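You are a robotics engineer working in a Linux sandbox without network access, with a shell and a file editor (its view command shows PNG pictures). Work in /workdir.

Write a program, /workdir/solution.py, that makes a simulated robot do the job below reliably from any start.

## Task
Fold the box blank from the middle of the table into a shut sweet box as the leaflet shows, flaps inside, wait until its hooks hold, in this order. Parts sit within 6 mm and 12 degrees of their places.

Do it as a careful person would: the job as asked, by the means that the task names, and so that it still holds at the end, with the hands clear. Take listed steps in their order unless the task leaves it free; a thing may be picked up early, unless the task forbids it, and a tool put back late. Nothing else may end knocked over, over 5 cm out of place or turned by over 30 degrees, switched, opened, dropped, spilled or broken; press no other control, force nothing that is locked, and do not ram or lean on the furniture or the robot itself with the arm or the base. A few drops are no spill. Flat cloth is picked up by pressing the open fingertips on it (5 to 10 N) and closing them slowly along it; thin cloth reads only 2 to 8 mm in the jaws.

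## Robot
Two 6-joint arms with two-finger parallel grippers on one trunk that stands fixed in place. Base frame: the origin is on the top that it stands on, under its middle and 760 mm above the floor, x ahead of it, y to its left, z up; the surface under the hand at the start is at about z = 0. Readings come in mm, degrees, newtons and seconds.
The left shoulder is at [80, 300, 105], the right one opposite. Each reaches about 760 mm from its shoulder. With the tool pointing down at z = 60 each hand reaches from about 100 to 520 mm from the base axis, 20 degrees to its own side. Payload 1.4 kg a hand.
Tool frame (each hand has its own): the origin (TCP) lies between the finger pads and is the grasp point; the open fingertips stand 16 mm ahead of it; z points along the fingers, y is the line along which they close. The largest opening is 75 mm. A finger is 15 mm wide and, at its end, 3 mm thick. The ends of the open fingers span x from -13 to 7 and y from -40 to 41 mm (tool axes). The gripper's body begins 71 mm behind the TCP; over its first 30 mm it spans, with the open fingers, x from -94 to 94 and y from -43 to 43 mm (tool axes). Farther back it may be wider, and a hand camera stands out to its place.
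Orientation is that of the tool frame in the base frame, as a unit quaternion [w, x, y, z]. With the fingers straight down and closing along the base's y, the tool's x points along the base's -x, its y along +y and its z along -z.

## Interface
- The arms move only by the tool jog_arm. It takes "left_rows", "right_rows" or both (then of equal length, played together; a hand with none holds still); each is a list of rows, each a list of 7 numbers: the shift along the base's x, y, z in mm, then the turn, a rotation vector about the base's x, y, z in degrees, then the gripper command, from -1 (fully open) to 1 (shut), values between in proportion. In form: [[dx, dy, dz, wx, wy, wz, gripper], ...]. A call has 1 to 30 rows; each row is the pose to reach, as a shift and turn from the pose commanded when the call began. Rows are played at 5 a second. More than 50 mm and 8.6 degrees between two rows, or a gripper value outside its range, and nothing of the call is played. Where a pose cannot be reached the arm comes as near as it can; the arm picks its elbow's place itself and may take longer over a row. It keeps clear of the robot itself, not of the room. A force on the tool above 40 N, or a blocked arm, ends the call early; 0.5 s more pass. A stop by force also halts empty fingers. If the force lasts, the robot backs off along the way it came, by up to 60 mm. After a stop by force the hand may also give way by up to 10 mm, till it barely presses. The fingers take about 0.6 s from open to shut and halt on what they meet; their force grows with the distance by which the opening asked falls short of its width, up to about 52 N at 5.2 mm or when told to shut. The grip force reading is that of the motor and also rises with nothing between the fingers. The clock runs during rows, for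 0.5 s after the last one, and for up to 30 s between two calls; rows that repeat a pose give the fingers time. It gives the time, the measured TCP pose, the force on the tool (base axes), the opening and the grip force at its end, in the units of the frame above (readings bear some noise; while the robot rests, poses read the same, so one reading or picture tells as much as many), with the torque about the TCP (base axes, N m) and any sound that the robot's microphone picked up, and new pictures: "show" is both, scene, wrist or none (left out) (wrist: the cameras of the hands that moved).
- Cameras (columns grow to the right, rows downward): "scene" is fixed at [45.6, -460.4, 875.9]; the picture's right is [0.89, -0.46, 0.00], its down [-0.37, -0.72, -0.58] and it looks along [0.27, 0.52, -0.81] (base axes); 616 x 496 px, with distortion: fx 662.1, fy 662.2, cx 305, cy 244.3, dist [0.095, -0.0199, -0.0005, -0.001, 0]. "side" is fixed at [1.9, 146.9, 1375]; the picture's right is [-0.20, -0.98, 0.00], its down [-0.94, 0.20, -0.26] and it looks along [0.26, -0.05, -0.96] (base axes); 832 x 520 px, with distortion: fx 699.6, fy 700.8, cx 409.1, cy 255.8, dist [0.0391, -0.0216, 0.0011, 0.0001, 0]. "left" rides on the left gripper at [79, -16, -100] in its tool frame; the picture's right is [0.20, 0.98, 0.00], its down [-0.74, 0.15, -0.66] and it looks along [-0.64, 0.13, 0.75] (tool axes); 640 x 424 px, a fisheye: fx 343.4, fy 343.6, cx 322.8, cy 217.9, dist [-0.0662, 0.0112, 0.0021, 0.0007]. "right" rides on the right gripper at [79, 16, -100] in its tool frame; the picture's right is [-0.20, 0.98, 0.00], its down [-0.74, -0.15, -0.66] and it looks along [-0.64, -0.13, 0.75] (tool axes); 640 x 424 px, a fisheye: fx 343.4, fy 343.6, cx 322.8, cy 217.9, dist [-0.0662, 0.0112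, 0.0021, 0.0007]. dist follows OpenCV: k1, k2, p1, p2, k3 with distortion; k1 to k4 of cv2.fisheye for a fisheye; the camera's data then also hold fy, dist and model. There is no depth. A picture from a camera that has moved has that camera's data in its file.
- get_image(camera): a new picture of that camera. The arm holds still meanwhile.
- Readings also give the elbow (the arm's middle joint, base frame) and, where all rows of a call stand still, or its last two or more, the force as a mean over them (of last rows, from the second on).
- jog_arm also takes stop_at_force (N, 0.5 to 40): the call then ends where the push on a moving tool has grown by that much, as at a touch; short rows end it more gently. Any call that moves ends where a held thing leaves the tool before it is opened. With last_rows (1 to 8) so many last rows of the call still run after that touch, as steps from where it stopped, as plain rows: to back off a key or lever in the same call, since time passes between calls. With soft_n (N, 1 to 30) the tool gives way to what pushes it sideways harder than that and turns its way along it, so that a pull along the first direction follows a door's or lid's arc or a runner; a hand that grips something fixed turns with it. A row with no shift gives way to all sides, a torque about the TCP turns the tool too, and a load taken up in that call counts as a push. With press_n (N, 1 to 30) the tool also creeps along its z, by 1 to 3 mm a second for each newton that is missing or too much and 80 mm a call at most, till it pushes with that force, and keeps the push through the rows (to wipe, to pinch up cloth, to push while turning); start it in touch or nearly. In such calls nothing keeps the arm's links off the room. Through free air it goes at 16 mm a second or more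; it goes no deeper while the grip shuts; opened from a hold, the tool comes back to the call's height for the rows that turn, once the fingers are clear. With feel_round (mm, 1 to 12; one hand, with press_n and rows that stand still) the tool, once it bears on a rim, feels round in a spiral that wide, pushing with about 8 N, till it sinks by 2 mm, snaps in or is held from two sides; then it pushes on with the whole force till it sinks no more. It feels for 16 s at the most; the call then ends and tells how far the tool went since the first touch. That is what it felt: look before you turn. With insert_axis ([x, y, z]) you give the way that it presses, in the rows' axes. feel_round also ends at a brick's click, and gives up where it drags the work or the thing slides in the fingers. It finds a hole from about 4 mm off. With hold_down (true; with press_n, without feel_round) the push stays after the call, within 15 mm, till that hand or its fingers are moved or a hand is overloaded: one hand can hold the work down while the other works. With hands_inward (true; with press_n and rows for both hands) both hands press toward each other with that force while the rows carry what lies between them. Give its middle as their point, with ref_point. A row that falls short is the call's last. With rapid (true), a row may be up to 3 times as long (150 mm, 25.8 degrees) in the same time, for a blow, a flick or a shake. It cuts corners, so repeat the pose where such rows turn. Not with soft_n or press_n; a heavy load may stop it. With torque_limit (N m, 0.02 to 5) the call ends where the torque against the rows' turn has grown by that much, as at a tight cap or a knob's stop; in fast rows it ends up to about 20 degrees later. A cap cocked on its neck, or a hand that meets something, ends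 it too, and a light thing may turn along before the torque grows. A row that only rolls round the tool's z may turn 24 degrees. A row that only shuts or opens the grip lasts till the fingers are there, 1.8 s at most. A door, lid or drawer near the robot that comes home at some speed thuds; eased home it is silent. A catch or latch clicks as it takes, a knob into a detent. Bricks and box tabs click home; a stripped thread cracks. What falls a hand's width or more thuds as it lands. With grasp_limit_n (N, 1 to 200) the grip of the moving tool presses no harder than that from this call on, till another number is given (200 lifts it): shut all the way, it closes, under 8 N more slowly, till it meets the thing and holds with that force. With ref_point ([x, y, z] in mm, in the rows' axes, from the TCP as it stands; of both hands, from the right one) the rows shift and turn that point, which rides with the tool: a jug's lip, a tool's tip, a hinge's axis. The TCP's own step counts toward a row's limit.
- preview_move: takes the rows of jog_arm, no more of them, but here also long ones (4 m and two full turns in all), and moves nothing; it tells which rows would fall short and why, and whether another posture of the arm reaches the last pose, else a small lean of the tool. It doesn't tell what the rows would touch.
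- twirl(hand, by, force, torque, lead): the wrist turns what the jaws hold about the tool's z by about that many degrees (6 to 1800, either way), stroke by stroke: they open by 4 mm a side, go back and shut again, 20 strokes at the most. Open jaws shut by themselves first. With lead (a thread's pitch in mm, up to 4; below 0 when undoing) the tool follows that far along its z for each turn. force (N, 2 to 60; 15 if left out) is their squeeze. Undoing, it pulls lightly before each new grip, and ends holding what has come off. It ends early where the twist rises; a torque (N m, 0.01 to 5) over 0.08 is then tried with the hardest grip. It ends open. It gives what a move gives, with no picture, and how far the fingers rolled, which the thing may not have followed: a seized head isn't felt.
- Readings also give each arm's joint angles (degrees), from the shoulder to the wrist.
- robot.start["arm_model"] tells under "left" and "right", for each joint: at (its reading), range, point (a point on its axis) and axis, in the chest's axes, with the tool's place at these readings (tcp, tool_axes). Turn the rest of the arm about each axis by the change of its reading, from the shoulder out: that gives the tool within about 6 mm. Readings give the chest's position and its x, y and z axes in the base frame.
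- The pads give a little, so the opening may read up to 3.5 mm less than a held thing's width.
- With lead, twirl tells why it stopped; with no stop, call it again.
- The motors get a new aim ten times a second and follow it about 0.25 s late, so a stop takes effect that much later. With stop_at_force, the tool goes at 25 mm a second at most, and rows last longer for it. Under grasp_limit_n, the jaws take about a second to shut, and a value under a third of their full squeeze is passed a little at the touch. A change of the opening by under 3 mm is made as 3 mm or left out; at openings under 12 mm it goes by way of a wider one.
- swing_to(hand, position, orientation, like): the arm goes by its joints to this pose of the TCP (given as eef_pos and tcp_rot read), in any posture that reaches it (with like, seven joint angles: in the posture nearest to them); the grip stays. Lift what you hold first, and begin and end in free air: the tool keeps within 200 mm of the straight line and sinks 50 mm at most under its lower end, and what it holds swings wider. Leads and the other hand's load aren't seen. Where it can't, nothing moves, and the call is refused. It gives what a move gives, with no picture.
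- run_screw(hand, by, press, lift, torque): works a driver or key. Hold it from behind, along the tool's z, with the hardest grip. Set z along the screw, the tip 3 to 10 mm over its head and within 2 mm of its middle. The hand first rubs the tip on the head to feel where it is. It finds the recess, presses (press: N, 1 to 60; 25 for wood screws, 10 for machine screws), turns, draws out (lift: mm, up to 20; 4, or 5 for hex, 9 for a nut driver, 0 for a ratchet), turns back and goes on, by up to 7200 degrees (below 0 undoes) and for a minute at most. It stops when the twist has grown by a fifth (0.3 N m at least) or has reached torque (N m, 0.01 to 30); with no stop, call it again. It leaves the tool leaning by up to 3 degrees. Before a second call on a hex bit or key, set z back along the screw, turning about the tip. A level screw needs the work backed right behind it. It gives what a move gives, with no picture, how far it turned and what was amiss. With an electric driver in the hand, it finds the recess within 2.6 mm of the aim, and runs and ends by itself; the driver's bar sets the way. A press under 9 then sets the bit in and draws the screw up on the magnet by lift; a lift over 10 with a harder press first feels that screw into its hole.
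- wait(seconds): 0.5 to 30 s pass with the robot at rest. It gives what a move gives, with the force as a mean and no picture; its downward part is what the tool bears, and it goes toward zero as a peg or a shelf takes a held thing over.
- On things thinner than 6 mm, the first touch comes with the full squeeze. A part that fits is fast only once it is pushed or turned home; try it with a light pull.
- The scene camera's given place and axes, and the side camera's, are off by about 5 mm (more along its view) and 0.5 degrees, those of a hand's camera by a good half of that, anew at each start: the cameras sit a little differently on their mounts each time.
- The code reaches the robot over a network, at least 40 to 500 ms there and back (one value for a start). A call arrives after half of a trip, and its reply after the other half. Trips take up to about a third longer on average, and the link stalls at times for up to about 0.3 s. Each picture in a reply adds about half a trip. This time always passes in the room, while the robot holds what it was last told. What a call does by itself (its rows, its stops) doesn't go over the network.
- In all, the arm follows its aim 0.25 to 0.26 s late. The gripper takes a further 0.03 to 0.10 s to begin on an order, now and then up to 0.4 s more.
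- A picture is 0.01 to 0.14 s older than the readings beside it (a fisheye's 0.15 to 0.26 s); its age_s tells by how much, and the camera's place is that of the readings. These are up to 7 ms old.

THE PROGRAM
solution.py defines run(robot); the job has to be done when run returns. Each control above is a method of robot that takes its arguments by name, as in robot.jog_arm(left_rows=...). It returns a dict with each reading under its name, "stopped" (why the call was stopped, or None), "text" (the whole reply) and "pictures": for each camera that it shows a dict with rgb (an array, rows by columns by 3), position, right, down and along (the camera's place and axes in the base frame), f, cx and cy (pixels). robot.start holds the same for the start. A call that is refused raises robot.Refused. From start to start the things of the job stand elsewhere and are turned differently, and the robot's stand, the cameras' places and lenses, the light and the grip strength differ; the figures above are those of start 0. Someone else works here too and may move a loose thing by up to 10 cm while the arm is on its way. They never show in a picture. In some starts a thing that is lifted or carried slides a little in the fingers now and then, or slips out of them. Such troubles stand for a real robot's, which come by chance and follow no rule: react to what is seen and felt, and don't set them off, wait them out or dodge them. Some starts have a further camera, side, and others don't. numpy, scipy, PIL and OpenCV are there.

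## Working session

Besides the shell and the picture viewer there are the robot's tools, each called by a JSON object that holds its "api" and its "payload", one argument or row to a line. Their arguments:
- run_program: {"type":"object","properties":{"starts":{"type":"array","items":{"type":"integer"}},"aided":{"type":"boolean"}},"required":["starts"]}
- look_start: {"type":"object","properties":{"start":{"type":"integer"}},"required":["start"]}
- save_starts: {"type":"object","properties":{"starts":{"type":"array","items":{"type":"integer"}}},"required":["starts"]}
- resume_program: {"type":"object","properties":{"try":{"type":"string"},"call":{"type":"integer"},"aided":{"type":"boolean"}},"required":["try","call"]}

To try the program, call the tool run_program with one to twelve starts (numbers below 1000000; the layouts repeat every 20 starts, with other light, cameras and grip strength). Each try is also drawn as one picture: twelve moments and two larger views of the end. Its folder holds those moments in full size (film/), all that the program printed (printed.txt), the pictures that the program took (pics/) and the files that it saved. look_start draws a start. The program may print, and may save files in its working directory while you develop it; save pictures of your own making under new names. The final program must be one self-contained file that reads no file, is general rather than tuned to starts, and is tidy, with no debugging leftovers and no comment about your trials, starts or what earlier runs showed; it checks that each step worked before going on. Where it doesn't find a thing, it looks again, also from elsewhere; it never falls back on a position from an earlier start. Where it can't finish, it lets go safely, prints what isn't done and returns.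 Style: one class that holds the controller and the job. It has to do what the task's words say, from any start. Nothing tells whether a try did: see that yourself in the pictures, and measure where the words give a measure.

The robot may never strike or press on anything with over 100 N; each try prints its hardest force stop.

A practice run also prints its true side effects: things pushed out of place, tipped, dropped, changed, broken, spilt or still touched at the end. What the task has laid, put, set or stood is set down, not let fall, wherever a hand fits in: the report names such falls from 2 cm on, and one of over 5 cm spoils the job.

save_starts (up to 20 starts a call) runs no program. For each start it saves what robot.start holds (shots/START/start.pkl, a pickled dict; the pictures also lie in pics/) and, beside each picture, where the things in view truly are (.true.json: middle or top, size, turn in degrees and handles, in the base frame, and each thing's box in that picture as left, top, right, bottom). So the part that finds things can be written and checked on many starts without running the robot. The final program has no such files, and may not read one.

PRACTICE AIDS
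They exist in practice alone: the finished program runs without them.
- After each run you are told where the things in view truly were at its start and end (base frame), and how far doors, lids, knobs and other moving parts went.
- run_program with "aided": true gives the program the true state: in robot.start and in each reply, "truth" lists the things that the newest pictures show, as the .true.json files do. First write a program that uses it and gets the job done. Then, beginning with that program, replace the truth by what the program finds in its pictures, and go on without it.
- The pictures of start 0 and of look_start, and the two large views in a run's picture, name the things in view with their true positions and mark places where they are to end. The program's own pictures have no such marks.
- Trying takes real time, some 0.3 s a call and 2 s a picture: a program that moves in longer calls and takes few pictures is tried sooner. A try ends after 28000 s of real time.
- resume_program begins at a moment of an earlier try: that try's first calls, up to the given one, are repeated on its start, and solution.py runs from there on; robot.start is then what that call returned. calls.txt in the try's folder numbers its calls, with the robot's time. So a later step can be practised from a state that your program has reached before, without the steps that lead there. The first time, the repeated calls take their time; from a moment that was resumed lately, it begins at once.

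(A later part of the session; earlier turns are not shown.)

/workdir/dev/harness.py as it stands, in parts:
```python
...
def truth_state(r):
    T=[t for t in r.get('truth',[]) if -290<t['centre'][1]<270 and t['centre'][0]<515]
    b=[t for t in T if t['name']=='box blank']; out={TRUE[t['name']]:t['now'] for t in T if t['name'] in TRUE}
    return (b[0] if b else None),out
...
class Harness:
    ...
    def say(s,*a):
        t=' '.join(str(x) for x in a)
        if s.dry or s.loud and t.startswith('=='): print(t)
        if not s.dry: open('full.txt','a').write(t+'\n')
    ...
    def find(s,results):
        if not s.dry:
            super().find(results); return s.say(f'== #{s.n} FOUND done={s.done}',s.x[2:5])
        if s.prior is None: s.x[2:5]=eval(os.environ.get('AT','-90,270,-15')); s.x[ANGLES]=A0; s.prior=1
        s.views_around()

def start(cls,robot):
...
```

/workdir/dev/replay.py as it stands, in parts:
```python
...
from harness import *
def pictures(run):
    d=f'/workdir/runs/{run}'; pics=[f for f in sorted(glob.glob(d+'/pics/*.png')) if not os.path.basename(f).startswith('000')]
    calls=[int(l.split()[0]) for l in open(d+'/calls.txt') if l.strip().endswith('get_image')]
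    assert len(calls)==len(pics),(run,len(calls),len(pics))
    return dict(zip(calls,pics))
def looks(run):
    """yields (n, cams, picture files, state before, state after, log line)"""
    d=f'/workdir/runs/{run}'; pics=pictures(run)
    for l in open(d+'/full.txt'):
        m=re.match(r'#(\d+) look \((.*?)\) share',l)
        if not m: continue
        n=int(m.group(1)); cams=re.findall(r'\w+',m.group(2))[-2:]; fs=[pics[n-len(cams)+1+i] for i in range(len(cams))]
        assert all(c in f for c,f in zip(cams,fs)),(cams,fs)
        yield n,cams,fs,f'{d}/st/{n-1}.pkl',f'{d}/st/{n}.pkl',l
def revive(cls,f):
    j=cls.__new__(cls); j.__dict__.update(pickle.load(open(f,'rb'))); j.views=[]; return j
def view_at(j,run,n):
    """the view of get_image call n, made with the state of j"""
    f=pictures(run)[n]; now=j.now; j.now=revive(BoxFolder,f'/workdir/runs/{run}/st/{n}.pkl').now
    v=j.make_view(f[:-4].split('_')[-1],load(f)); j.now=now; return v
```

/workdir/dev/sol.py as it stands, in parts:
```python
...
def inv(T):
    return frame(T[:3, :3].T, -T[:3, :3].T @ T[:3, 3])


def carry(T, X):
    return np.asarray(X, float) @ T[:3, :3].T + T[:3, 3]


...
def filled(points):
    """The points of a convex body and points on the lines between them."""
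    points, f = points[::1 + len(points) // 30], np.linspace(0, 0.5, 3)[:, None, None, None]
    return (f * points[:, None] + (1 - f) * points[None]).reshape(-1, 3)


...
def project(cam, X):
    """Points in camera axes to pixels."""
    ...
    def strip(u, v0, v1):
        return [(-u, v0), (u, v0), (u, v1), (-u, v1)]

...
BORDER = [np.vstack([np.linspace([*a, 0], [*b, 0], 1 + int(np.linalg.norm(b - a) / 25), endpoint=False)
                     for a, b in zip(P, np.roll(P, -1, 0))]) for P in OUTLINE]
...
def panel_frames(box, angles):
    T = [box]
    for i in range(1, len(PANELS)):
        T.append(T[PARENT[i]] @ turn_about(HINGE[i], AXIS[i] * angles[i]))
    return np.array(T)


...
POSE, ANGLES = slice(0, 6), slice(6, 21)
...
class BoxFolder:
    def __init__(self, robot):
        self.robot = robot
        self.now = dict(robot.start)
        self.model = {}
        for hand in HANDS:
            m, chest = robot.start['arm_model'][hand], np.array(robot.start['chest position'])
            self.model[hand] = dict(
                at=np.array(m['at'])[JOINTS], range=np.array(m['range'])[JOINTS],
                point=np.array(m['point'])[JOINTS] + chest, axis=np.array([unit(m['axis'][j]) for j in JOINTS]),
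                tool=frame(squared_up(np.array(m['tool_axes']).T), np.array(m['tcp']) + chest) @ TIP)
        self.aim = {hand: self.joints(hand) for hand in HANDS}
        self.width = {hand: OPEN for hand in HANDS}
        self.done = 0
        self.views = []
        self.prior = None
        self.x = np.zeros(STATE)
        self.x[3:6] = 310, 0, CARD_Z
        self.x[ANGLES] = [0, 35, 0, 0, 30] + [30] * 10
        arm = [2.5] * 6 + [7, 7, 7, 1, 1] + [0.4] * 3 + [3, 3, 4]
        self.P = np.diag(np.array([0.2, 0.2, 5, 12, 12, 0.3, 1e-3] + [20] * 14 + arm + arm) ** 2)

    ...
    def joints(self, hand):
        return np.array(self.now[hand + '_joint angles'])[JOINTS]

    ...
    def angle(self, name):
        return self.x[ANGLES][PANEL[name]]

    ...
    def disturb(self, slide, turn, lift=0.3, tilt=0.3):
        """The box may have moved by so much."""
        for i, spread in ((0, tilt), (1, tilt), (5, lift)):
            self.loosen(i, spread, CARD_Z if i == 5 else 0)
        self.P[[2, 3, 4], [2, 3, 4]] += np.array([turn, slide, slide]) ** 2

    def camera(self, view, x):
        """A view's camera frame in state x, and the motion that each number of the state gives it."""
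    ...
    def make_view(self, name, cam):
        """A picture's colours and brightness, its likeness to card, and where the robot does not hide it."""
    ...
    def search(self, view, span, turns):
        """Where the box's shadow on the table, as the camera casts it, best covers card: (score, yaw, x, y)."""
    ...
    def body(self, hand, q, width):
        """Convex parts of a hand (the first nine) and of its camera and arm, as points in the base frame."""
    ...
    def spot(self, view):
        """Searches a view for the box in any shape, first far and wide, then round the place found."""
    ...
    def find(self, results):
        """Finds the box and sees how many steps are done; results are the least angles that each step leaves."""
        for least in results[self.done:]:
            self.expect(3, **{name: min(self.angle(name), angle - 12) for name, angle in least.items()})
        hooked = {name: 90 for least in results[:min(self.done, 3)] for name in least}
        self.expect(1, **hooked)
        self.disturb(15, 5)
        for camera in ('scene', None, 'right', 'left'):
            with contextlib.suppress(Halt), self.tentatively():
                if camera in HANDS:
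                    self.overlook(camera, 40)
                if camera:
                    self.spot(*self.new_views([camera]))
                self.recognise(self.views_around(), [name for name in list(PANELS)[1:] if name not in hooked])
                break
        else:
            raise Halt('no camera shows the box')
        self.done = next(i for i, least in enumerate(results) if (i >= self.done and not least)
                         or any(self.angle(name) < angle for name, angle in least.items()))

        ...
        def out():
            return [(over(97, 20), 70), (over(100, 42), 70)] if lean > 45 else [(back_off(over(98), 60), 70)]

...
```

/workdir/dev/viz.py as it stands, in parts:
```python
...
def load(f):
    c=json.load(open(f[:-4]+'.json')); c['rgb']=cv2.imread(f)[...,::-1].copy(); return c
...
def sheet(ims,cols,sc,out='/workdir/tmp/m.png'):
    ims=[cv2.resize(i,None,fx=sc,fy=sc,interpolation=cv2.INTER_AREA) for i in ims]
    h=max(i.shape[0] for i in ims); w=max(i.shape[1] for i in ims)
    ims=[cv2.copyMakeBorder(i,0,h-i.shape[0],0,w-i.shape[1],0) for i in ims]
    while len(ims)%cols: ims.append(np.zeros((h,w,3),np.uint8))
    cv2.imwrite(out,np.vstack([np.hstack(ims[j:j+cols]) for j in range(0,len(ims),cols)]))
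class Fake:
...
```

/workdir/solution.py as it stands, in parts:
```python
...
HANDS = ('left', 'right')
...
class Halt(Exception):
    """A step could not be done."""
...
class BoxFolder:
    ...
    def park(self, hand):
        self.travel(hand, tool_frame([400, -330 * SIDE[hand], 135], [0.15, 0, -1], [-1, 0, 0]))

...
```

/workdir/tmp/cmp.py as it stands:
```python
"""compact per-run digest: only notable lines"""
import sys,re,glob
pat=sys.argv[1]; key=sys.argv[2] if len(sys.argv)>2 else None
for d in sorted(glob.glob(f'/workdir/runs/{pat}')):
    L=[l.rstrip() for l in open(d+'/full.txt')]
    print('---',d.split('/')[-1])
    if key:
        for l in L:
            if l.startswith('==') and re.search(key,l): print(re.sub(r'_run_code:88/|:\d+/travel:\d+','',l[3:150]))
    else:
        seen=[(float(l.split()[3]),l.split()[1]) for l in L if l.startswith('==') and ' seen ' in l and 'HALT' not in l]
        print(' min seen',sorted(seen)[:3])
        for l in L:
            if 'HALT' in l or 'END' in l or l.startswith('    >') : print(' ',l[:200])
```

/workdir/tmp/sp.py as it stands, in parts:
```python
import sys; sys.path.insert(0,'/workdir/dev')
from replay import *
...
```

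```bash
cd /workdir && cat dev/viz.py | head -60
```

```text
import sys,json,pickle,glob
from sol import *
np.set_printoptions(suppress=True,linewidth=220,precision=1)
TRUE={'front wall':'front','back wall':'back','far end wall':'endR','near end wall':'endL','far front hook tab':'fhookR','near front hook tab':'fhookL','far back hook tab':'bhookR','near back hook tab':'bhookL','lid':'lid','tuck flap':'tuck','far lid side flap':'sideR','near lid side flap':'sideL','far lid corner tab':'cornerR','near lid corner tab':'cornerL'}
A0=np.array([dict(floor=0,front=51.5,back=-1.4,endR=23.9,endL=37.8,fhookR=10,fhookL=20,bhookR=24,bhookL=61.9,lid=1,tuck=34,sideR=33.9,sideL=31.9,cornerR=16,cornerL=41.9)[n] for n in PANELS])
def load(f):
    c=json.load(open(f[:-4]+'.json')); c['rgb']=cv2.imread(f)[...,::-1].copy(); return c
def overlay(v,k=1,text=''):
    im=cv2.resize(v['cam']['rgb'][...,::-1],None,fx=k,fy=k,interpolation=cv2.INTER_CUBIC); m=v.get('edges')
    im[cv2.resize(cv2.morphologyEx(v['free'],cv2.MORPH_GRADIENT,np.ones((2,2))),(im.shape[1],im.shape[0]),interpolation=0)>0]=(255,128,0)
    if m:
      for p,d,w,u in zip(m['p'],m['offset'],m['weight'],m['outline']|m['inner']):
        cv2.circle(im,tuple(((p+.5)*k).astype(int)),1,(0,255,0) if w>0 and abs(d)<2 else (0,0,255) if u else (255,255,0),-1)
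    cv2.putText(im,text,(5,im.shape[0]-8),0,0.6,(0,255,255),2)
    return im
def sheet(ims,cols,sc,out='/workdir/tmp/m.png'):
    ims=[cv2.resize(i,None,fx=sc,fy=sc,interpolation=cv2.INTER_AREA) for i in ims]
    h=max(i.shape[0] for i in ims); w=max(i.shape[1] for i in ims)
    ims=[cv2.copyMakeBorder(i,0,h-i.shape[0],0,w-i.shape[1],0) for i in ims]
    while len(ims)%cols: ims.append(np.zeros((h,w,3),np.uint8))
    cv2.imwrite(out,np.vstack([np.hstack(ims[j:j+cols]) for j in range(0,len(ims),cols)]))
class Fake:
    def __init__(s,n): s.start=pickle.load(open(f'/workdir/shots/{n}/start.pkl','rb'))
```

```bash
cd /workdir && cat > tmp/sp2.py <<'EOF'
import sys; sys.path.insert(0,'/workdir/dev')
from replay import *
cv2.setNumThreads(1)
def truth(n):
    for f in glob.glob(f'shots/{n}/pics/*.true.json'):
        t=json.load(open(f)); t=t if isinstance(t,list) else t.get('things',t)
        for x in t:
            if isinstance(x,dict) and x.get('name')=='box blank' and abs(x['centre'][1])<200 and x['centre'][0]<450: return np.array([x['yaw']+90,*x['centre'][:2]])
ims=[]
for n in sys.argv[1:]:
    r=Fake(int(n)); j=BoxFolder(r); j.disturb(15,5); v=j.make_view('scene',r.start['pictures']['scene']); t=truth(n)
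    try: j.spot(v); e=j.x[2:5]-t; sc=j.search(v,6,[0])[0]
    except Halt as h: e=h; sc=0
    print(n,t,np.round(v['cam']['position']),e,round(sc),j.angle('back'),flush=True)
    im=v['cam']['rgb'][...,::-1].copy(); cv2.putText(im,n,(5,40),0,1.3,(0,255,255),3); ims.append(im)
sheet(ims,5,.5,f'tmp/sp_{sys.argv[1]}.png')
EOF
(python tmp/sp2.py $(seq 600 609) > tmp/a.txt &  python tmp/sp2.py $(seq 610 619) > tmp/b.txt; wait); cat tmp/a.txt tmp/b.txt
```

```text
600 [  9. 290. -10.] [-125. -445.  797.] [0. 8. 7.] 5505 0.0
601 [  9. 290. -60.] [ 972. -262.  689.] [0. 8. 3.] 5459 0.0
602 [  9. 340. -10.] [ -92. -252.  912.] [ 0. -3. -8.] 4753 0.0
603 [  9. 290. -10.] [ 835. -461.  727.] [ 0.  5. 10.] 5481 0.0
604 [   9.  290. -110.] [-196. -477.  698.] [ 0. -1. 11.] 4912 0.0
605 [  9. 290. -10.] [957. 163. 783.] [ 3. 14.  1.] 5809 0.0
606 [  9. 290. -10.] [-176. -506.  719.] [0. 5. 4.] 5559 0.0
607 [  9. 290. -10.] [ 955. -209.  759.] [  0.  14. -17.] 5267 0.0
608 [   9.  290. -110.] [915. 233. 716.] [ 3. 14.  5.] 6014 0.0
609 [  9. 290. -10.] [ 946. -319.  687.] [ 0. -1. 19.] 5495 0.0
610 [  9. 290. -10.] [ 625. -458.  830.] [ 0. -4.  7.] 5478 0.0
611 [  9. 290. -10.] [ 104. -438.  896.] [ 0.  5. -2.] 5678 0.0
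612 [  9. 340. -60.] [ 941. -350.  727.] [0. 6. 3.] 4576 0.0
613 [   9.  290. -110.] [  -7. -109. 1318.] [ 0. -4. -4.] 5064 0.0
614 [  9. 340. -10.] [ -71. -586. 1173.] [  0. -18. -11.] 4325 0.0
615 [  9. 290. -10.] [-193. -532. 1172.] [ 0.  5. -2.] 5111 0.0
616 [  9. 340. -10.] [ -14. -455.  835.] [0. 0. 7.] 5341 0.0
617 [  9. 290. -10.] [ -66. -498.  799.] [ 3. 11. 16.] 5426 0.0
618 [  9. 290. -10.] [ -71. -542.  756.] [0. 8. 1.] 3592 0.0
619 [  9. 290. -10.] [-209. -732. 1019.] [ 3. -7. 10.] 4316 0.0
```

```bash
cd /workdir && cat > dev/fb.py <<'EOF'
import sys; sys.path.insert(0,'/workdir/dev')
from harness import *
RES=[dict(back=75, endL=75, bhookL=72),dict(front=75, fhookL=72),dict(endR=75, fhookR=72, bhookR=72),{},{},{},dict(lid=20, sideL=64, sideR=64),dict(lid=52),dict(lid=73, tuck=70),{}]
class Dev(Harness,BoxFolder):
    def spot(s,view):
        if view['name'] in s.blind: raise Halt('blind')
        super().spot(view); s.say('== SPOT',view['name'],s.x[2:5],s.search(view,6,[0])[0]); s.spotted=True
    def recognise(s,*a):
        if s.blind!=('scene',) and not s.spotted: raise Halt('skip')
        super().recognise(*a)
    def script(s):
        x,P=s.x.copy(),s.P.copy()
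        for s.blind in (('scene',),('scene','right')):
            s.x,s.P,s.spotted=x.copy(),P.copy(),False
            try: s.find(RES)
            except Halt as e: s.say('== HALT',e)
            for h in HANDS: s.park(h)
def run(robot): start(Dev,robot)
EOF
cp dev/fb.py solution.py
```

```text
(no output)
```

{"api": "run_program", "payload": {
  "starts": [604,612,608],
  "aided": true
}}

```text
start 604: the program ran to its end; ended at 99 s after 44 calls; force stops 0; side effects: none; picture: runs/048_start604/film.png
truly, at the start (base frame, mm): box blank middle [290.0, -110.0, 1.0], turned -81.0 degrees; far front hook tab middle [426.0, 242.0, 26.0], turned to 20.0 degrees (shut 90.0, open 0.0); front wall middle [342.0, 308.0, 20.0], turned to 13.0 degrees (shut 90.0, open 0.0); far front hook tab middle [355.0, 300.0, 12.0], turned to -0.0 degrees (shut 90.0, open 0.0); far end wall middle [478.0, 296.0, 25.0], turned to 22.0 degrees (shut 90.0, open 0.0); box blank middle [392.0, 368.0, 16.0], turned -130.0 degrees; near lid corner tab middle [343.0, 299.0, 3.0], turned to 0.0 degrees (shut 90.0, open 0.0); near lid corner tab middle [337.0, 310.0, 4.0], turned to 0.0 degrees (shut 90.0, open 0.0); near lid corner tab middle [334.0, 295.0, 2.0], turned to 0.0 degrees (shut 90.0, open 0.0); front wall middle [322.0, 362.0, 14.0], turned to -0.0 degrees (shut 90.0, open 0.0); near lid corner tab middle [300.0, 292.0, 1.0], turned to 0.0 degrees (shut 90.0, open 0.0); box blank middle [377.0, 419.0, 15.0], turned -134.0 degrees; far front hook tab middle [406.0, -159.0, 20.0], turned to 10.0 degrees (shut 90.0, open 0.0); far back hook tab middle [523.0, 358.0, 23.0], turned to 22.0 degrees (shut 90.0, open 0.0); back wall middle [443.0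, 428.0, 17.0], turned to -0.7 degrees (shut 90.0, open 0.0); far lid side flap middle [558.0, -211.0, 137.0], turned to 88.7 degrees (shut 90.0, open 0.0)
truly, at the end (base frame, mm): box blank middle [290.0, -110.0, 1.0], turned -81.0 degrees; box blank middle [392.0, 368.0, 16.0], turned -130.0 degrees; front wall middle [342.0, 308.0, 20.0], turned to 13.0 degrees (shut 90.0, open 0.0); far front hook tab middle [355.0, 300.0, 12.0], turned to -0.0 degrees (shut 90.0, open 0.0); far end wall middle [478.0, 296.0, 25.0], turned to 22.0 degrees (shut 90.0, open 0.0); front wall middle [322.0, 362.0, 14.0], turned to -0.0 degrees (shut 90.0, open 0.0); far front hook tab middle [426.0, 242.0, 26.0], turned to 20.0 degrees (shut 90.0, open 0.0); near lid corner tab middle [337.0, 310.0, 4.0], turned to 0.0 degrees (shut 90.0, open 0.0); near lid corner tab middle [343.0, 299.0, 3.0], turned to 0.0 degrees (shut 90.0, open 0.0); near lid corner tab middle [334.0, 295.0, 2.0], turned to 0.0 degrees (shut 90.0, open 0.0); back wall middle [443.0, 428.0, 17.0], turned to -0.7 degrees (shut 90.0, open 0.0); far back hook tab middle [523.0, 358.0, 23.0], turned to 22.0 degrees (shut 90.0, open 0.0); near lid corner tab middle [300.0, 292.0, 1.0], turned to 0.0 degrees (shut 90.0, open 0.0); near end wall middle [308.0, 438.0, 29.0], turned to 32.0 degrees (shut 90.0, open 0.0); near front hook tab middle [264.0, 378.0, 30.0], turned to 36.0 degrees (shut 90.0, open 0.0); front wall middle [283.0, 381.0, 12.0], turned to -0.1 degrees (shut 90.0, open 0.0)
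truly, parts that move: far front hook tab turns from 90 (shut) to 0 (open) degrees: 20 at the start, 20 to 20 on the way, 20 at the end; front wall turns from 90 (shut) to 0 (open) degrees: 13 at the start, 13 to 13 on the way, 13 at the end; far front hook tab turns from 90 (shut) to 0 (open) degrees: -0 at the start, -0 to -0 on the way, -0 at the end; far end wall turns from 90 (shut) to 0 (open) degrees: 22 at the start, 22 to 23.9 on the way, 22 at the end; near lid corner tab turns from 90 (shut) to 0 (open) degrees: 0 at the start, 0 to 0 on the way, 0 at the end; near lid corner tab turns from 90 (shut) to 0 (open) degrees: 0 at the start, 0 to 0 on the way, 0 at the end; near lid corner tab turns from 90 (shut) to 0 (open) degrees: 0 at the start, 0 to 0 on the way, 0 at the end; front wall turns from 90 (shut) to 0 (open) degrees: -0 at the start, -0 to -0 on the way, -0 at the end

start 612: the program ran to its end; ended at 91 s after 44 calls; force stops 0; side effects: none; picture: runs/048_start612/film.png
truly, at the start (base frame, mm): box blank middle [340.0, -60.0, 1.0], turned -81.0 degrees; front wall middle [392.0, 358.0, 20.0], turned to 13.0 degrees (shut 90.0, open 0.0); far front hook tab middle [476.0, 292.0, 26.0], turned to 20.0 degrees (shut 90.0, open 0.0); near lid corner tab middle [393.0, 349.0, 3.0], turned to 0.0 degrees (shut 90.0, open 0.0); near lid corner tab middle [384.0, 345.0, 2.0], turned to 0.0 degrees (shut 90.0, open 0.0); near lid corner tab middle [350.0, 342.0, 1.0], turned to 0.0 degrees (shut 90.0, open 0.0); front wall middle [372.0, 412.0, 14.0], turned to -0.0 degrees (shut 90.0, open 0.0); far lid corner tab middle [409.0, 174.0, 14.0], turned to 16.0 degrees (shut 90.0, open 0.0); box blank middle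 [442.0, 418.0, 16.0], turned -130.0 degrees; far end wall middle [528.0, 346.0, 25.0], turned to 22.0 degrees (shut 90.0, open 0.0); near front hook tab middle [314.0, 428.0, 30.0], turned to 36.0 degrees (shut 90.0, open 0.0); mobile phone middle [361.0, -428.0, 5.0], turned -93.0 degrees; front wall middle [333.0, 431.0, 12.0], turned to -0.1 degrees (shut 90.0, open 0.0); tuck flap middle [321.0, 428.0, 2.0], turned to 0.0 degrees (shut 90.0, open 0.0); tuck flap middle [306.0, 160.0, 9.0], turned to 34.0 degrees (shut 90.0, open 0.0); box blank middle [427.0, 469.0, 15.0], turned -134.0 degrees
truly, at the end (base frame, mm): box blank middle [340.0, -60.0, 1.0], turned -81.0 degrees; front wall middle [392.0, 358.0, 20.0], turned to 13.0 degrees (shut 90.0, open 0.0); far front hook tab middle [405.0, 350.0, 12.0], turned to -0.0 degrees (shut 90.0, open 0.0); near lid corner tab middle [393.0, 349.0, 3.0], turned to 0.0 degrees (shut 90.0, open 0.0); near lid corner tab middle [387.0, 360.0, 4.0], turned to 0.0 degrees (shut 90.0, open 0.0); near lid corner tab middle [384.0, 345.0, 2.0], turned to 0.0 degrees (shut 90.0, open 0.0); far front hook tab middle [476.0, 292.0, 26.0], turned to 20.0 degrees (shut 90.0, open 0.0); near lid corner tab middle [350.0, 342.0, 1.0], turned to 0.0 degrees (shut 90.0, open 0.0); box blank middle [442.0, 418.0, 16.0], turned -130.0 degrees; far end wall middle [528.0, 346.0, 25.0], turned to 22.0 degrees (shut 90.0, open 0.0); near front hook tab middle [314.0, 428.0, 30.0], turned to 36.0 degrees (shut 90.0, open 0.0); mobile phone middle [361.0, -428.0, 5.0], turned -93.0 degrees; front wall middle [333.0, 431.0, 12.0], turned to -0.1 degrees (shut 90.0, open 0.0); box blank middle [427.0, 469.0, 15.0], turned -134.0 degrees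; tuck flap middle [321.0, 428.0, 2.0], turned to 0.0 degrees (shut 90.0, open 0.0); near end wall middle [358.0, 488.0, 29.0], turned to 32.0 degrees (shut 90.0, open 0.0)
truly, parts that move: front wall turns from 90 (shut) to 0 (open) degrees: 13 at the start, 13 to 13 on the way, 13 at the end; far front hook tab turns from 90 (shut) to 0 (open) degrees: 20 at the start, -0 to 20 on the way, 20 at the end; near lid corner tab turns from 90 (shut) to 0 (open) degrees: 0 at the start, 0 to 0 on the way, 0 at the end; near lid corner tab turns from 90 (shut) to 0 (open) degrees: 0 at the start, 0 to 0 on the way, 0 at the end; near lid corner tab turns from 90 (shut) to 0 (open) degrees: 0 at the start, 0 to 0 on the way, 0 at the end; front wall turns from 90 (shut) to 0 (open) degrees: -0 at the start, -0 to -0 on the way, -0 at the end; far lid corner tab turns from 90 (shut) to 0 (open) degrees: 16 at the start, 16 to 16 on the way, 16 at the end; far end wall turns from 90 (shut) to 0 (open) degrees: 22 at the start, 22 to 23.9 on the way, 22 at the end

start 608: the program ran to its end; ended at 86 s after 44 calls; force stops 0; side effects: none; picture: runs/048_start608/film.png
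truly, at the start (base frame, mm): box blank middle [290.0, -110.0, 1.0], turned -81.0 degrees; far front hook tab middle [426.0, 242.0, 26.0], turned to 20.0 degrees (shut 90.0, open 0.0); front wall middle [342.0, 308.0, 20.0], turned to 13.0 degrees (shut 90.0, open 0.0); far end wall middle [478.0, 296.0, 25.0], turned to 22.0 degrees (shut 90.0, open 0.0); box blank middle [392.0, 368.0, 16.0], turned -130.0 degrees; near lid corner tab middle [343.0, 299.0, 3.0], turned to 0.0 degrees (shut 90.0, open 0.0); near lid corner tab middle [334.0, 295.0, 2.0], turned to 0.0 degrees (shut 90.0, open 0.0); front wall middle [322.0, 362.0, 14.0], turned to -0.0 degrees (shut 90.0, open 0.0); near lid corner tab middle [300.0, 292.0, 1.0], turned to 0.0 degrees (shut 90.0, open 0.0); box blank middle [377.0, 419.0, 15.0], turned -134.0 degrees; far back hook tab middle [523.0, 358.0, 23.0], turned to 22.0 degrees (shut 90.0, open 0.0); far front hook tab middle [406.0, -159.0, 20.0], turned to 10.0 degrees (shut 90.0, open 0.0); back wall middle [443.0, 428.0, 17.0], turned to -0.7 degrees (shut 90.0, open 0.0); far lid side flap middle [558.0, -211.0, 137.0], turned to 88.7 degrees (shut 90.0, open 0.0); front wall middle [283.0, 381.0, 12.0], turned to -0.1 degrees (shut 90.0, open 0.0); near front hook tab middle [264.0, 378.0, 30.0], turned to 36.0 degrees (shut 90.0, open 0.0)
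truly, at the end (base frame, mm): box blank middle [290.0, -110.0, 1.0], turned -81.0 degrees; box blank middle [392.0, 368.0, 16.0], turned -130.0 degrees; front wall middle [342.0, 308.0, 20.0], turned to 13.0 degrees (shut 90.0, open 0.0); far front hook tab middle [355.0, 300.0, 12.0], turned to -0.0 degrees (shut 90.0, open 0.0); far end wall middle [478.0, 296.0, 25.0], turned to 22.0 degrees (shut 90.0, open 0.0); far front hook tab middle [426.0, 242.0, 26.0], turned to 20.0 degrees (shut 90.0, open 0.0); near lid corner tab middle [337.0, 310.0, 4.0], turned to 0.0 degrees (shut 90.0, open 0.0); front wall middle [322.0, 362.0, 14.0], turned to -0.0 degrees (shut 90.0, open 0.0); near lid corner tab middle [343.0, 299.0, 3.0], turned to 0.0 degrees (shut 90.0, open 0.0); box blank middle [377.0, 419.0, 15.0], turned -134.0 degrees; near lid corner tab middle [334.0, 295.0, 2.0], turned to 0.0 degrees (shut 90.0, open 0.0); back wall middle [443.0, 428.0, 17.0], turned to -0.7 degrees (shut 90.0, open 0.0); far back hook tab middle [523.0, 358.0, 23.0], turned to 22.0 degrees (shut 90.0, open 0.0); near lid corner tab middle [300.0, 292.0, 1.0], turned to 0.0 degrees (shut 90.0, open 0.0); near end wall middle [308.0, 438.0, 29.0], turned to 32.0 degrees (shut 90.0, open 0.0); near front hook tab middle [264.0, 378.0, 30.0], turned to 36.0 degrees (shut 90.0, open 0.0)
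truly, parts that move: far front hook tab turns from 90 (shut) to 0 (open) degrees: 20 at the start, 20 to 20 on the way, 20 at the end; front wall turns from 90 (shut) to 0 (open) degrees: 13 at the start, 13 to 13 on the way, 13 at the end; far end wall turns from 90 (shut) to 0 (open) degrees: 22 at the start, 22 to 23.9 on the way, 22 at the end; near lid corner tab turns from 90 (shut) to 0 (open) degrees: 0 at the start, 0 to 0 on the way, 0 at the end; near lid corner tab turns from 90 (shut) to 0 (open) degrees: 0 at the start, 0 to 0 on the way, 0 at the end; front wall turns from 90 (shut) to 0 (open) degrees: -0 at the start, -0 to -0 on the way, -0 at the end; near lid corner tab turns from 90 (shut) to 0 (open) degrees: 0 at the start, 0 to 0 on the way, 0 at the end; far back hook tab turns from 90 (shut) to 0 (open) degrees: 22 at the start, 22 to 24 on the way, 22 at the end
```

```bash
cd /workdir && cp dev/sol.py solution.py; python tmp/cmp.py '047*' 'HALT|FOUND|SPOT|seen'
```

```text
(no output)
```

```bash
cd /workdir && ls -d runs/04[6-9]*; python tmp/cmp.py '048*' 'HALT|FOUND|SPOT|seen'
```

```text
runs/046_start502
runs/046_start505
runs/046_start509
runs/046_start511
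runs/046_start514
runs/046_start517
runs/048_start604
runs/048_start608
runs/048_start612
--- 048_start604
#12   seen 0.81 recognise:10/recognise:881 fhookL=26(20) cornerR=21(16) tuck=26(34)
#12 FOUND done=0 [  9.3 297.3 -94. ]
SPOT left [ 12. 292. -99.] 3012.7385
#42   seen 0.86 recognise:10/recognise:881
#42 FOUND done=0 [   8.3  292.9 -111.1]
--- 048_start608
#12   seen 0.45 recognise:10/recognise:881 cornerR=54(16) fhookL=28(20) tuck=100(34)
#12 FOUND done=0 [  8.4 292.6 -72.4]
SPOT left [   9.  298. -105.] 3863.1267
#42   seen 0.83 recognise:10/recognise:881
#42 FOUND done=0 [   9.1  290.3 -107.7]
--- 048_start612
#12   seen 0.83 recognise:10/recognise:881 tuck=20(34)
#12 FOUND done=0 [  8.4 330.5 -51.1]
SPOT left [ 12. 352. -69.] 3902.5222
#42   seen 0.84 recognise:10/recognise:881 tuck=22(34) cornerR=22(16)
#42 FOUND done=0 [  8.4 333.7 -59.8]
```

```bash
cd /workdir && cat > tmp/sp3.py <<'EOF'
import sys; sys.path.insert(0,'/workdir/dev')
from replay import *
cv2.setNumThreads(1)
for d in sorted(glob.glob('runs/'+sys.argv[1])):
    run=d.split('/')[1]; pics=pictures(run); ns=sorted(pics)
    found=[(int(m.group(1)),np.array(m.group(2).split(),float)) for m in re.finditer(r'#(\d+) FOUND done=\d+ \[(.*?)\]',open(d+'/full.txt').read())]
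    for n in ns:
        if 'scene' not in pics[n] or n<5: continue
        t=next(p for k,p in found if k>n); out=[]
        for k in (n,ns[ns.index(n)+2]):
            j=revive(BoxFolder,f'{d}/st/{n-1}.pkl'); v=view_at(j,run,k)
            try: j.spot(v); out.append(f"{v['name']} {np.round(j.x[2:5]-t)} {j.search(v,6,[0])[0]:.0f} b{j.angle('back'):.0f} l{j.angle('lid'):.0f}")
            except Halt as h: out.append(str(h))
        print(run,n,j.done,' | '.join(out),flush=True)
EOF
(python tmp/sp3.py '046*' > tmp/a.txt & python tmp/sp3.py '045*' > tmp/b.txt; wait); cat tmp/a.txt tmp/b.txt
```

```text
046_start502 210 6 scene [-0. 16. -5.] 1155 b90 l0 | right [-87. 145.  13.] 2511 b90 l45
046_start502 268 7 scene [-12.  14.  47.] 807 b90 l30 | right [-15.   8.  56.] 952 b90 l45
046_start502 296 8 scene [-102.  -55. -111.] 490 b90 l30 | right [-39. 101.  15.] 421 b90 l0
046_start505 82 0 scene [-1. 11.  6.] 3456 b0 l0 | right [-1. -1. -0.] 4360 b0 l0
046_start505 232 3 scene [-0. 19.  8.] 3001 b90 l0 | right [ 6.  4. -1.] 4476 b90 l15
046_start505 302 7 scene [-3.  9. 33.] 1693 b90 l30 | right [ 0.  0. -3.] 2723 b90 l60
046_start509 163 3 scene [-0. 11.  8.] 3889 b90 l0 | right [-0.  2. -1.] 4595 b90 l0
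046_start509 198 4 scene [-0.  8.  7.] 4026 b90 l0 | right [-0.  2.  1.] 4660 b90 l0
046_start511 145 2 scene [-0.  6. -0.] 2719 b90 l0 | right [-3.  6.  6.] 4461 b90 l0
046_start511 225 5 scene [-3.  1.  1.] 2826 b90 l0 | right [0. 4. 1.] 4256 b90 l0
046_start511 284 8 scene [ -3. -11.   0.] 1320 b90 l90 | right [0. 4. 3.] 2103 b90 l60
046_start514 64 0 scene [ 0. -1.  4.] 5212 b0 l0 | right [ 0. -1.  1.] 4345 b0 l0
046_start514 163 2 scene [-1.  9.  3.] 3376 b90 l0 | right [2. 3. 0.] 4686 b90 l0
046_start517 228 9 scene [ 0. 29. -7.] 2688 b90 l90 | right [-6. -1.  2.] 2083 b90 l45
045_start402 73 0 scene [ 0. -1. -3.] 3380 b0 l0 | right [ 0. -7.  3.] 4301 b0 l0
045_start402 252 7 scene [-2.  1. -4.] 2241 b90 l60 | right [-2.  1.  2.] 2570 b90 l60
045_start403 145 2 scene [ 6. 18. -8.] 3473 b90 l0 | right [-0. 12.  4.] 3921 b90 l0
045_start403 216 3 scene [ 5. 17. -7.] 3607 b90 l0 | right [-1.  2.  2.] 4032 b90 l0
045_start403 299 7 scene [-1.  5. -6.] 2437 b90 l90 | right [-1. -1.  3.] 2102 b90 l45
045_start407 140 2 scene [ -0. -14.   2.] 3379 b90 l0 | right [-0.  4.  5.] 3549 b90 l0
045_start407 201 3 scene [ -1. -12.   3.] 3416 b90 l0 | right [2. 3. 0.] 3618 b90 l15
045_start407 220 3 scene [ -0. -14.   3.] 4374 b90 l0 | right [-0.  1.  0.] 3637 b90 l15
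045_start407 249 3 scene [ 3. -7.  2.] 3931 b90 l0 | right [0. 2. 2.] 3557 b90 l15
045_start407 334 5 scene [  2. -19.  -1.] 2886 b90 l30 | right [-4. -1.  2.] 2585 b90 l30
045_start408 75 0 scene [3. 4. 1.] 3038 b0 l0 | right [ 0. -2.  1.] 4345 b0 l0
045_start408 247 4 scene [ 0. 12.  5.] 3085 b90 l0 | right [0. 3. 2.] 3883 b90 l0
045_start408 306 7 scene [-3. 11.  7.] 1845 b90 l75 | right [-0.  2.  1.] 2409 b90 l60
045_start411 84 0 scene [ 2. -8. -2.] 5581 b0 l0 | right [2. 1. 1.] 3580 b0 l0
045_start411 240 3 scene [ 3. -4. -2.] 3623 b90 l0 | right [-90.  41. -35.] 3000 b90 l15
045_start411 284 4 scene [ 3. -2. -3.] 3747 b90 l0 | right [-102.   16.  -33.] 2828 b90 l30
045_start416 107 1 scene [-0.  1. -6.] 3723 b90 l0 | right [-0.  1.  3.] 4344 b90 l0
045_start416 190 2 scene [-0.  8. 15.] 2975 b90 l0 | right [-0.  2. 12.] 3373 b90 l0
045_start416 279 5 scene [-0.  0. -9.] 2907 b90 l0 | right [-90.  54. -30.] 3141 b90 l15
```

```bash
cd /workdir && cat > tmp/sp4.py <<'EOF'
import sys; sys.path.insert(0,'/workdir/dev')
from replay import *
cv2.setNumThreads(1)
run='046_start502'; d='runs/'+run; pics=pictures(run); ns=sorted(pics); ims=[]
for k in ns[5:7]+[n for n in ns if 306<n<=316][:2]:
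    j=revive(BoxFolder,f'{d}/st/{k-1}.pkl'); v=view_at(j,run,k)
    try: j.spot(v); print(k,v['name'],j.x[2:5],j.search(v,6,[0])[0],j.angle('back'))
    except Halt as h: print(h)
    ims+=[v['cam']['rgb'][...,::-1],cv2.cvtColor(((v['evidence']+1)*127).astype(np.uint8),cv2.COLOR_GRAY2BGR)]
sheet(ims,4,.6)
EOF
python tmp/sp4.py
```

```text
16 left [  9. 343. -33.] 2583.9897 0.0
17 right [ 12. 343.   0.] 1185.9398 0.0
310 left [-84.2 270.  -17.1] 1340.6105 90.0
311 right [-120.2  354.   195.9] 1079.4834 90.0
```

View /workdir/tmp/m.png

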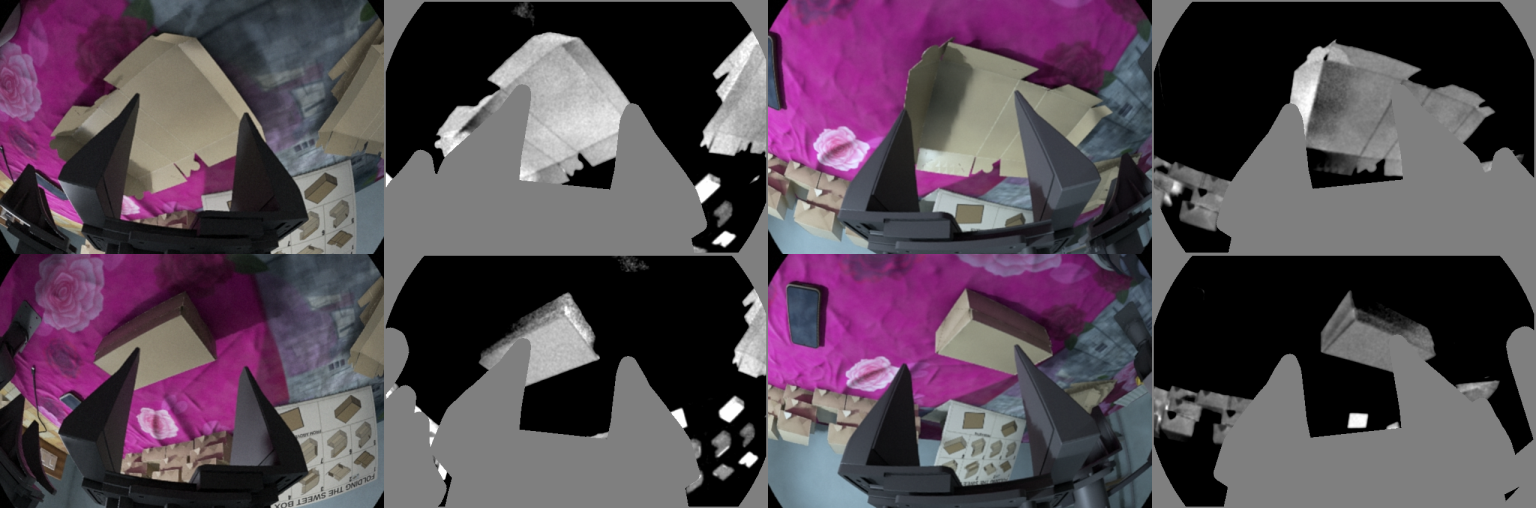

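```bash
cd /workdir && cat > tmp/tint.py <<'EOF'
import sys; sys.path.insert(0,'/workdir/dev')
from replay import *
cv2.setNumThreads(1)
def truth(n):
    for f in glob.glob(f'shots/{n}/pics/*.true.json'):
        t=json.load(open(f)); t=t if isinstance(t,list) else t.get('things',t)
        for x in t:
            if isinstance(x,dict) and x.get('name')=='box blank' and abs(x['centre'][1])<200 and x['centre'][0]<450: return np.array([x['yaw']+90,*x['centre'][:2]])
def tint(j,v):
    T=inv(j.camera(v,j.x)[0])@panel_frames(j.box,j.x[ANGLES]); cover=np.zeros_like(v['free'])
    for F,b in zip(T,BORDER): cv2.fillPoly(cover,[project(v['cam'],carry(F,b)).round().astype(np.int32)],1)
    cover=cv2.erode(cover,np.ones((15,15)))&v['free']
    r,g,b=cv2.split(np.log(cv2.GaussianBlur(v['cam']['rgb'].astype(np.float32),(0,0),1.1)+10)); t=(r+g)/2-b
    return np.percentile(t[cover>0],[15,50]) if cover.sum()>200 else np.array([np.nan]*2)
if __name__=='__main__':
  rows=[]
  for d in sorted(glob.glob('runs/04[2-8]*')):
    run=d.split('/')[1]
    try: pics=pictures(run)
    except AssertionError: continue
    ns=sorted(pics)
    L=[int(m.group(1)) for m in re.finditer(r'#(\d+) look .*? share 0\.[6-9]',open(d+'/full.txt').read())]
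    if not L: continue
    n=L[0]; j=revive(BoxFolder,f'{d}/st/{n}.pkl'); out={}
    for k in [k for k in ns if k<=n][-2:]+[k for k in ns if 'scene' in pics[k]][:1]:
        try: v=view_at(j,run,k); out[v['name']]=tint(j,v)
        except Exception as e: pass
    rows.append((run,out))
  for n in list(range(20))+list(range(600,620)):
    r=Fake(n); j=BoxFolder(r); j.x[2:5]=truth(n); j.x[ANGLES]=A0
    rows.append((str(n),{c:tint(j,j.make_view(c,r.start['pictures'][c])) for c in ('scene','left','right')}))
  for c in ('scene','left','right'):
    a=sorted((round(o[c][1],2),round(o[c][0],2),r) for r,o in rows if c in o and np.isfinite(o[c][1]))
    print(c,len(a),'median',a[len(a)//2][0],'max',a[-1][0],'low',[(float(x),float(y),z) for x,y,z in a[:7]])
EOF
python tmp/tint.py
```

```text
scene 75 median 0.23 max 0.31 low [(0.1, 0.05, '046_start502'), (0.15, 0.14, '042_start227'), (0.16, 0.14, '8'), (0.17, 0.14, '10'), (0.19, 0.17, '046_start511'), (0.19, 0.17, '048_start612'), (0.19, 0.17, '612')]
left 75 median 0.23 max 0.33 low [(0.12, -0.0, '048_start604'), (0.12, 0.03, '046_start502'), (0.15, 0.08, '045_start416'), (0.15, 0.1, '602'), (0.16, 0.05, '044_start213'), (0.16, 0.12, '12'), (0.16, 0.14, '042_start227')]
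right 75 median 0.24 max 0.33 low [(0.12, 0.11, '046_start502'), (0.15, 0.11, '4'), (0.16, 0.16, '042_start217'), (0.16, 0.16, '043_start217'), (0.18, 0.12, '600'), (0.19, 0.04, '11'), (0.19, 0.18, '042_start218')]
```

```bash
cd /workdir && python - <<'EOF'
s=open('dev/sol.py').read()
def rep(a,b):
    global s
    assert s.count(a)==1,(s.count(a),a)
    s=s.replace(a,b)
rep("""        for camera in ('scene', None, 'right', 'left'):
""","""        # Without a camera to spot it first, the box is looked for where it was seen last.
        for camera in ('scene', None, 'right', 'left') if self.seen else ('scene', 'right', 'left'):
""")
rep("""            raise Halt('no camera shows the box')
""","""            raise Halt('no camera shows the box')
        self.seen = True
""")
rep("""        self.done = 0
        self.views = []
""","""        self.done = 0
        self.seen = False
        self.views = []
""")
open('dev/sol.py','w').write(s)
EOF
cat > tmp/tint2.py <<'EOF'
import sys; sys.path.insert(0,'/workdir/tmp')
from tint import *
def grey(j,v):
    C=inv(j.camera(v,j.x)[0]); m=np.zeros_like(v['free'])
    hands=[v['name']] if v['name'] in HANDS else HANDS
    for h in hands:
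        P=j.body(h,v['q'] if 'q' in v else j.joints(h),75)
        for part in (P[:8] if v['name'] in HANDS else P[11:13]):
            X=carry(C,filled(part)); X=X[X[:,2]>.1*np.linalg.norm(X,axis=1)]
            if len(X)>2: cv2.fillConvexPoly(m,cv2.convexHull(project(v['cam'],X).round().astype(np.int32)),1)
    m=cv2.erode(m,np.ones((21,21)))
    px=v['cam']['rgb'][m>0].astype(float)
    if len(px)<100: return np.nan,np.nan
    px=px[px.sum(1)>np.percentile(px.sum(1),50)]
    r,g,b=np.log(px+1).T; return np.median((r+g)/2-b),np.median(px)
rows={'scene':[],'hand':[]}
for d in sorted(glob.glob('runs/04[2-8]*')):
    run=d.split('/')[1]
    try: pics=pictures(run)
    except AssertionError: continue
    ns=sorted(pics); L=[int(m.group(1)) for m in re.finditer(r'#(\d+) look .*? share 0\.[6-9]',open(d+'/full.txt').read())]
    if not L: continue
    n=L[0]; j=revive(BoxFolder,f'{d}/st/{n}.pkl')
    for k in [k for k in ns if k<=n][-2:]:
        v=view_at(j,run,k); rows['hand'].append((tint(j,v)[1],*grey(j,v)))
for n in list(range(20))+list(range(600,620)):
    r=Fake(n); j=BoxFolder(r); j.x[2:5]=truth(n); j.x[ANGLES]=A0
    v=j.make_view('scene',r.start['pictures']['scene']); rows['scene'].append((tint(j,v)[1],*grey(j,v)))
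for c,a in rows.items():
    a=np.array(a); a=a[np.isfinite(a).all(1)]; k=np.polyfit(a[:,1],a[:,0],1)
    print(c,len(a),'sd',a[:,0].std().round(3),'r',np.corrcoef(a[:,0],a[:,1])[0,1].round(2),'fit',k.round(2).tolist(),'resid',(a[:,0]-np.polyval(k,a[:,1])).std().round(3),'grey mean',a[:,1].mean().round(3),a[:,2].mean()); print(a[np.argsort(a[:,0])[:5]].round(2).tolist())
EOF
python tmp/tint2.py
```

```text
scene 40 sd 0.034 r 0.87 fit [0.89, 0.24] resid 0.017 grey mean 0.002 180.6375
[[0.16, -0.06, 167.0], [0.17, -0.06, 180.0], [0.19, -0.05, 187.0], [0.19, -0.01, 251.0], [0.2, -0.05, 169.0]]
hand 70 sd 0.041 r 0.52 fit [0.31, 0.22] resid 0.035 grey mean 0.024 70.62857142857143
[[0.12, 0.05, 30.0], [0.12, -0.14, 103.0], [0.12, -0.06, 39.0], [0.15, -0.02, 28.0], [0.16, -0.03, 40.0]]
```

```bash
cd /workdir && python - <<'EOF'
import ast,re,collections
s=open('dev/sol.py').read(); t=ast.parse(s)
defs=[n.name for n in ast.walk(t) if isinstance(n,(ast.FunctionDef,ast.ClassDef))]+[x.id for n in t.body if isinstance(n,ast.Assign) for y in n.targets for x in ast.walk(y) if isinstance(x,ast.Name)]
words=collections.Counter(re.findall(r'\w+',s))
print('unused',[d for d in defs if words[d]<2])
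for f in ast.walk(t):
    if isinstance(f,ast.FunctionDef):
        st={x.id for x in ast.walk(f) if isinstance(x,ast.Name) and isinstance(x.ctx,ast.Store)}|{a.arg for a in f.args.args}
        ld={x.id for x in ast.walk(f) if isinstance(x,ast.Name) and isinstance(x.ctx,ast.Load)}
        if st-ld-{'_','self'}: print(f.name,st-ld-{'_','self'})
print('long',[(i+1,len(l)) for i,l in enumerate(s.split('\n')) if len(l)>120])
print([l.strip() for l in s.split('\n') if '#' in l and '---' not in l])
EOF
```

```text
unused ['__init__', 'POSE']
long [(244, 122), (679, 124), (724, 123), (918, 124), (1069, 122)]
['# Box axes: u along the floor, v toward the lid, z up. The end at +u is "R", that at -u is "L".', '# A panel is (parent, point on its crease, outward direction, outline) on the flat blank.', 'HOME = np.array([-90.0, 270, -15])  # yaw, x and y at which both hands reach all creases', 'FAR = 520  # the leaflet and the finished boxes stand beyond this x', "# Parts of the estimated state: the box's pose and crease angles; for each arm its joint offsets,", '# the shift and tilt of its base and the mount of its camera.', '# Without a camera to spot it first, the box is looked for where it was seen last.', '# Halfway up, the wrist needs another hold; the flap rests in the barely open jaws meanwhile.', "# Drawn forward and down, the back wall bears on the end wall's edge and the floor on the table."]
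```

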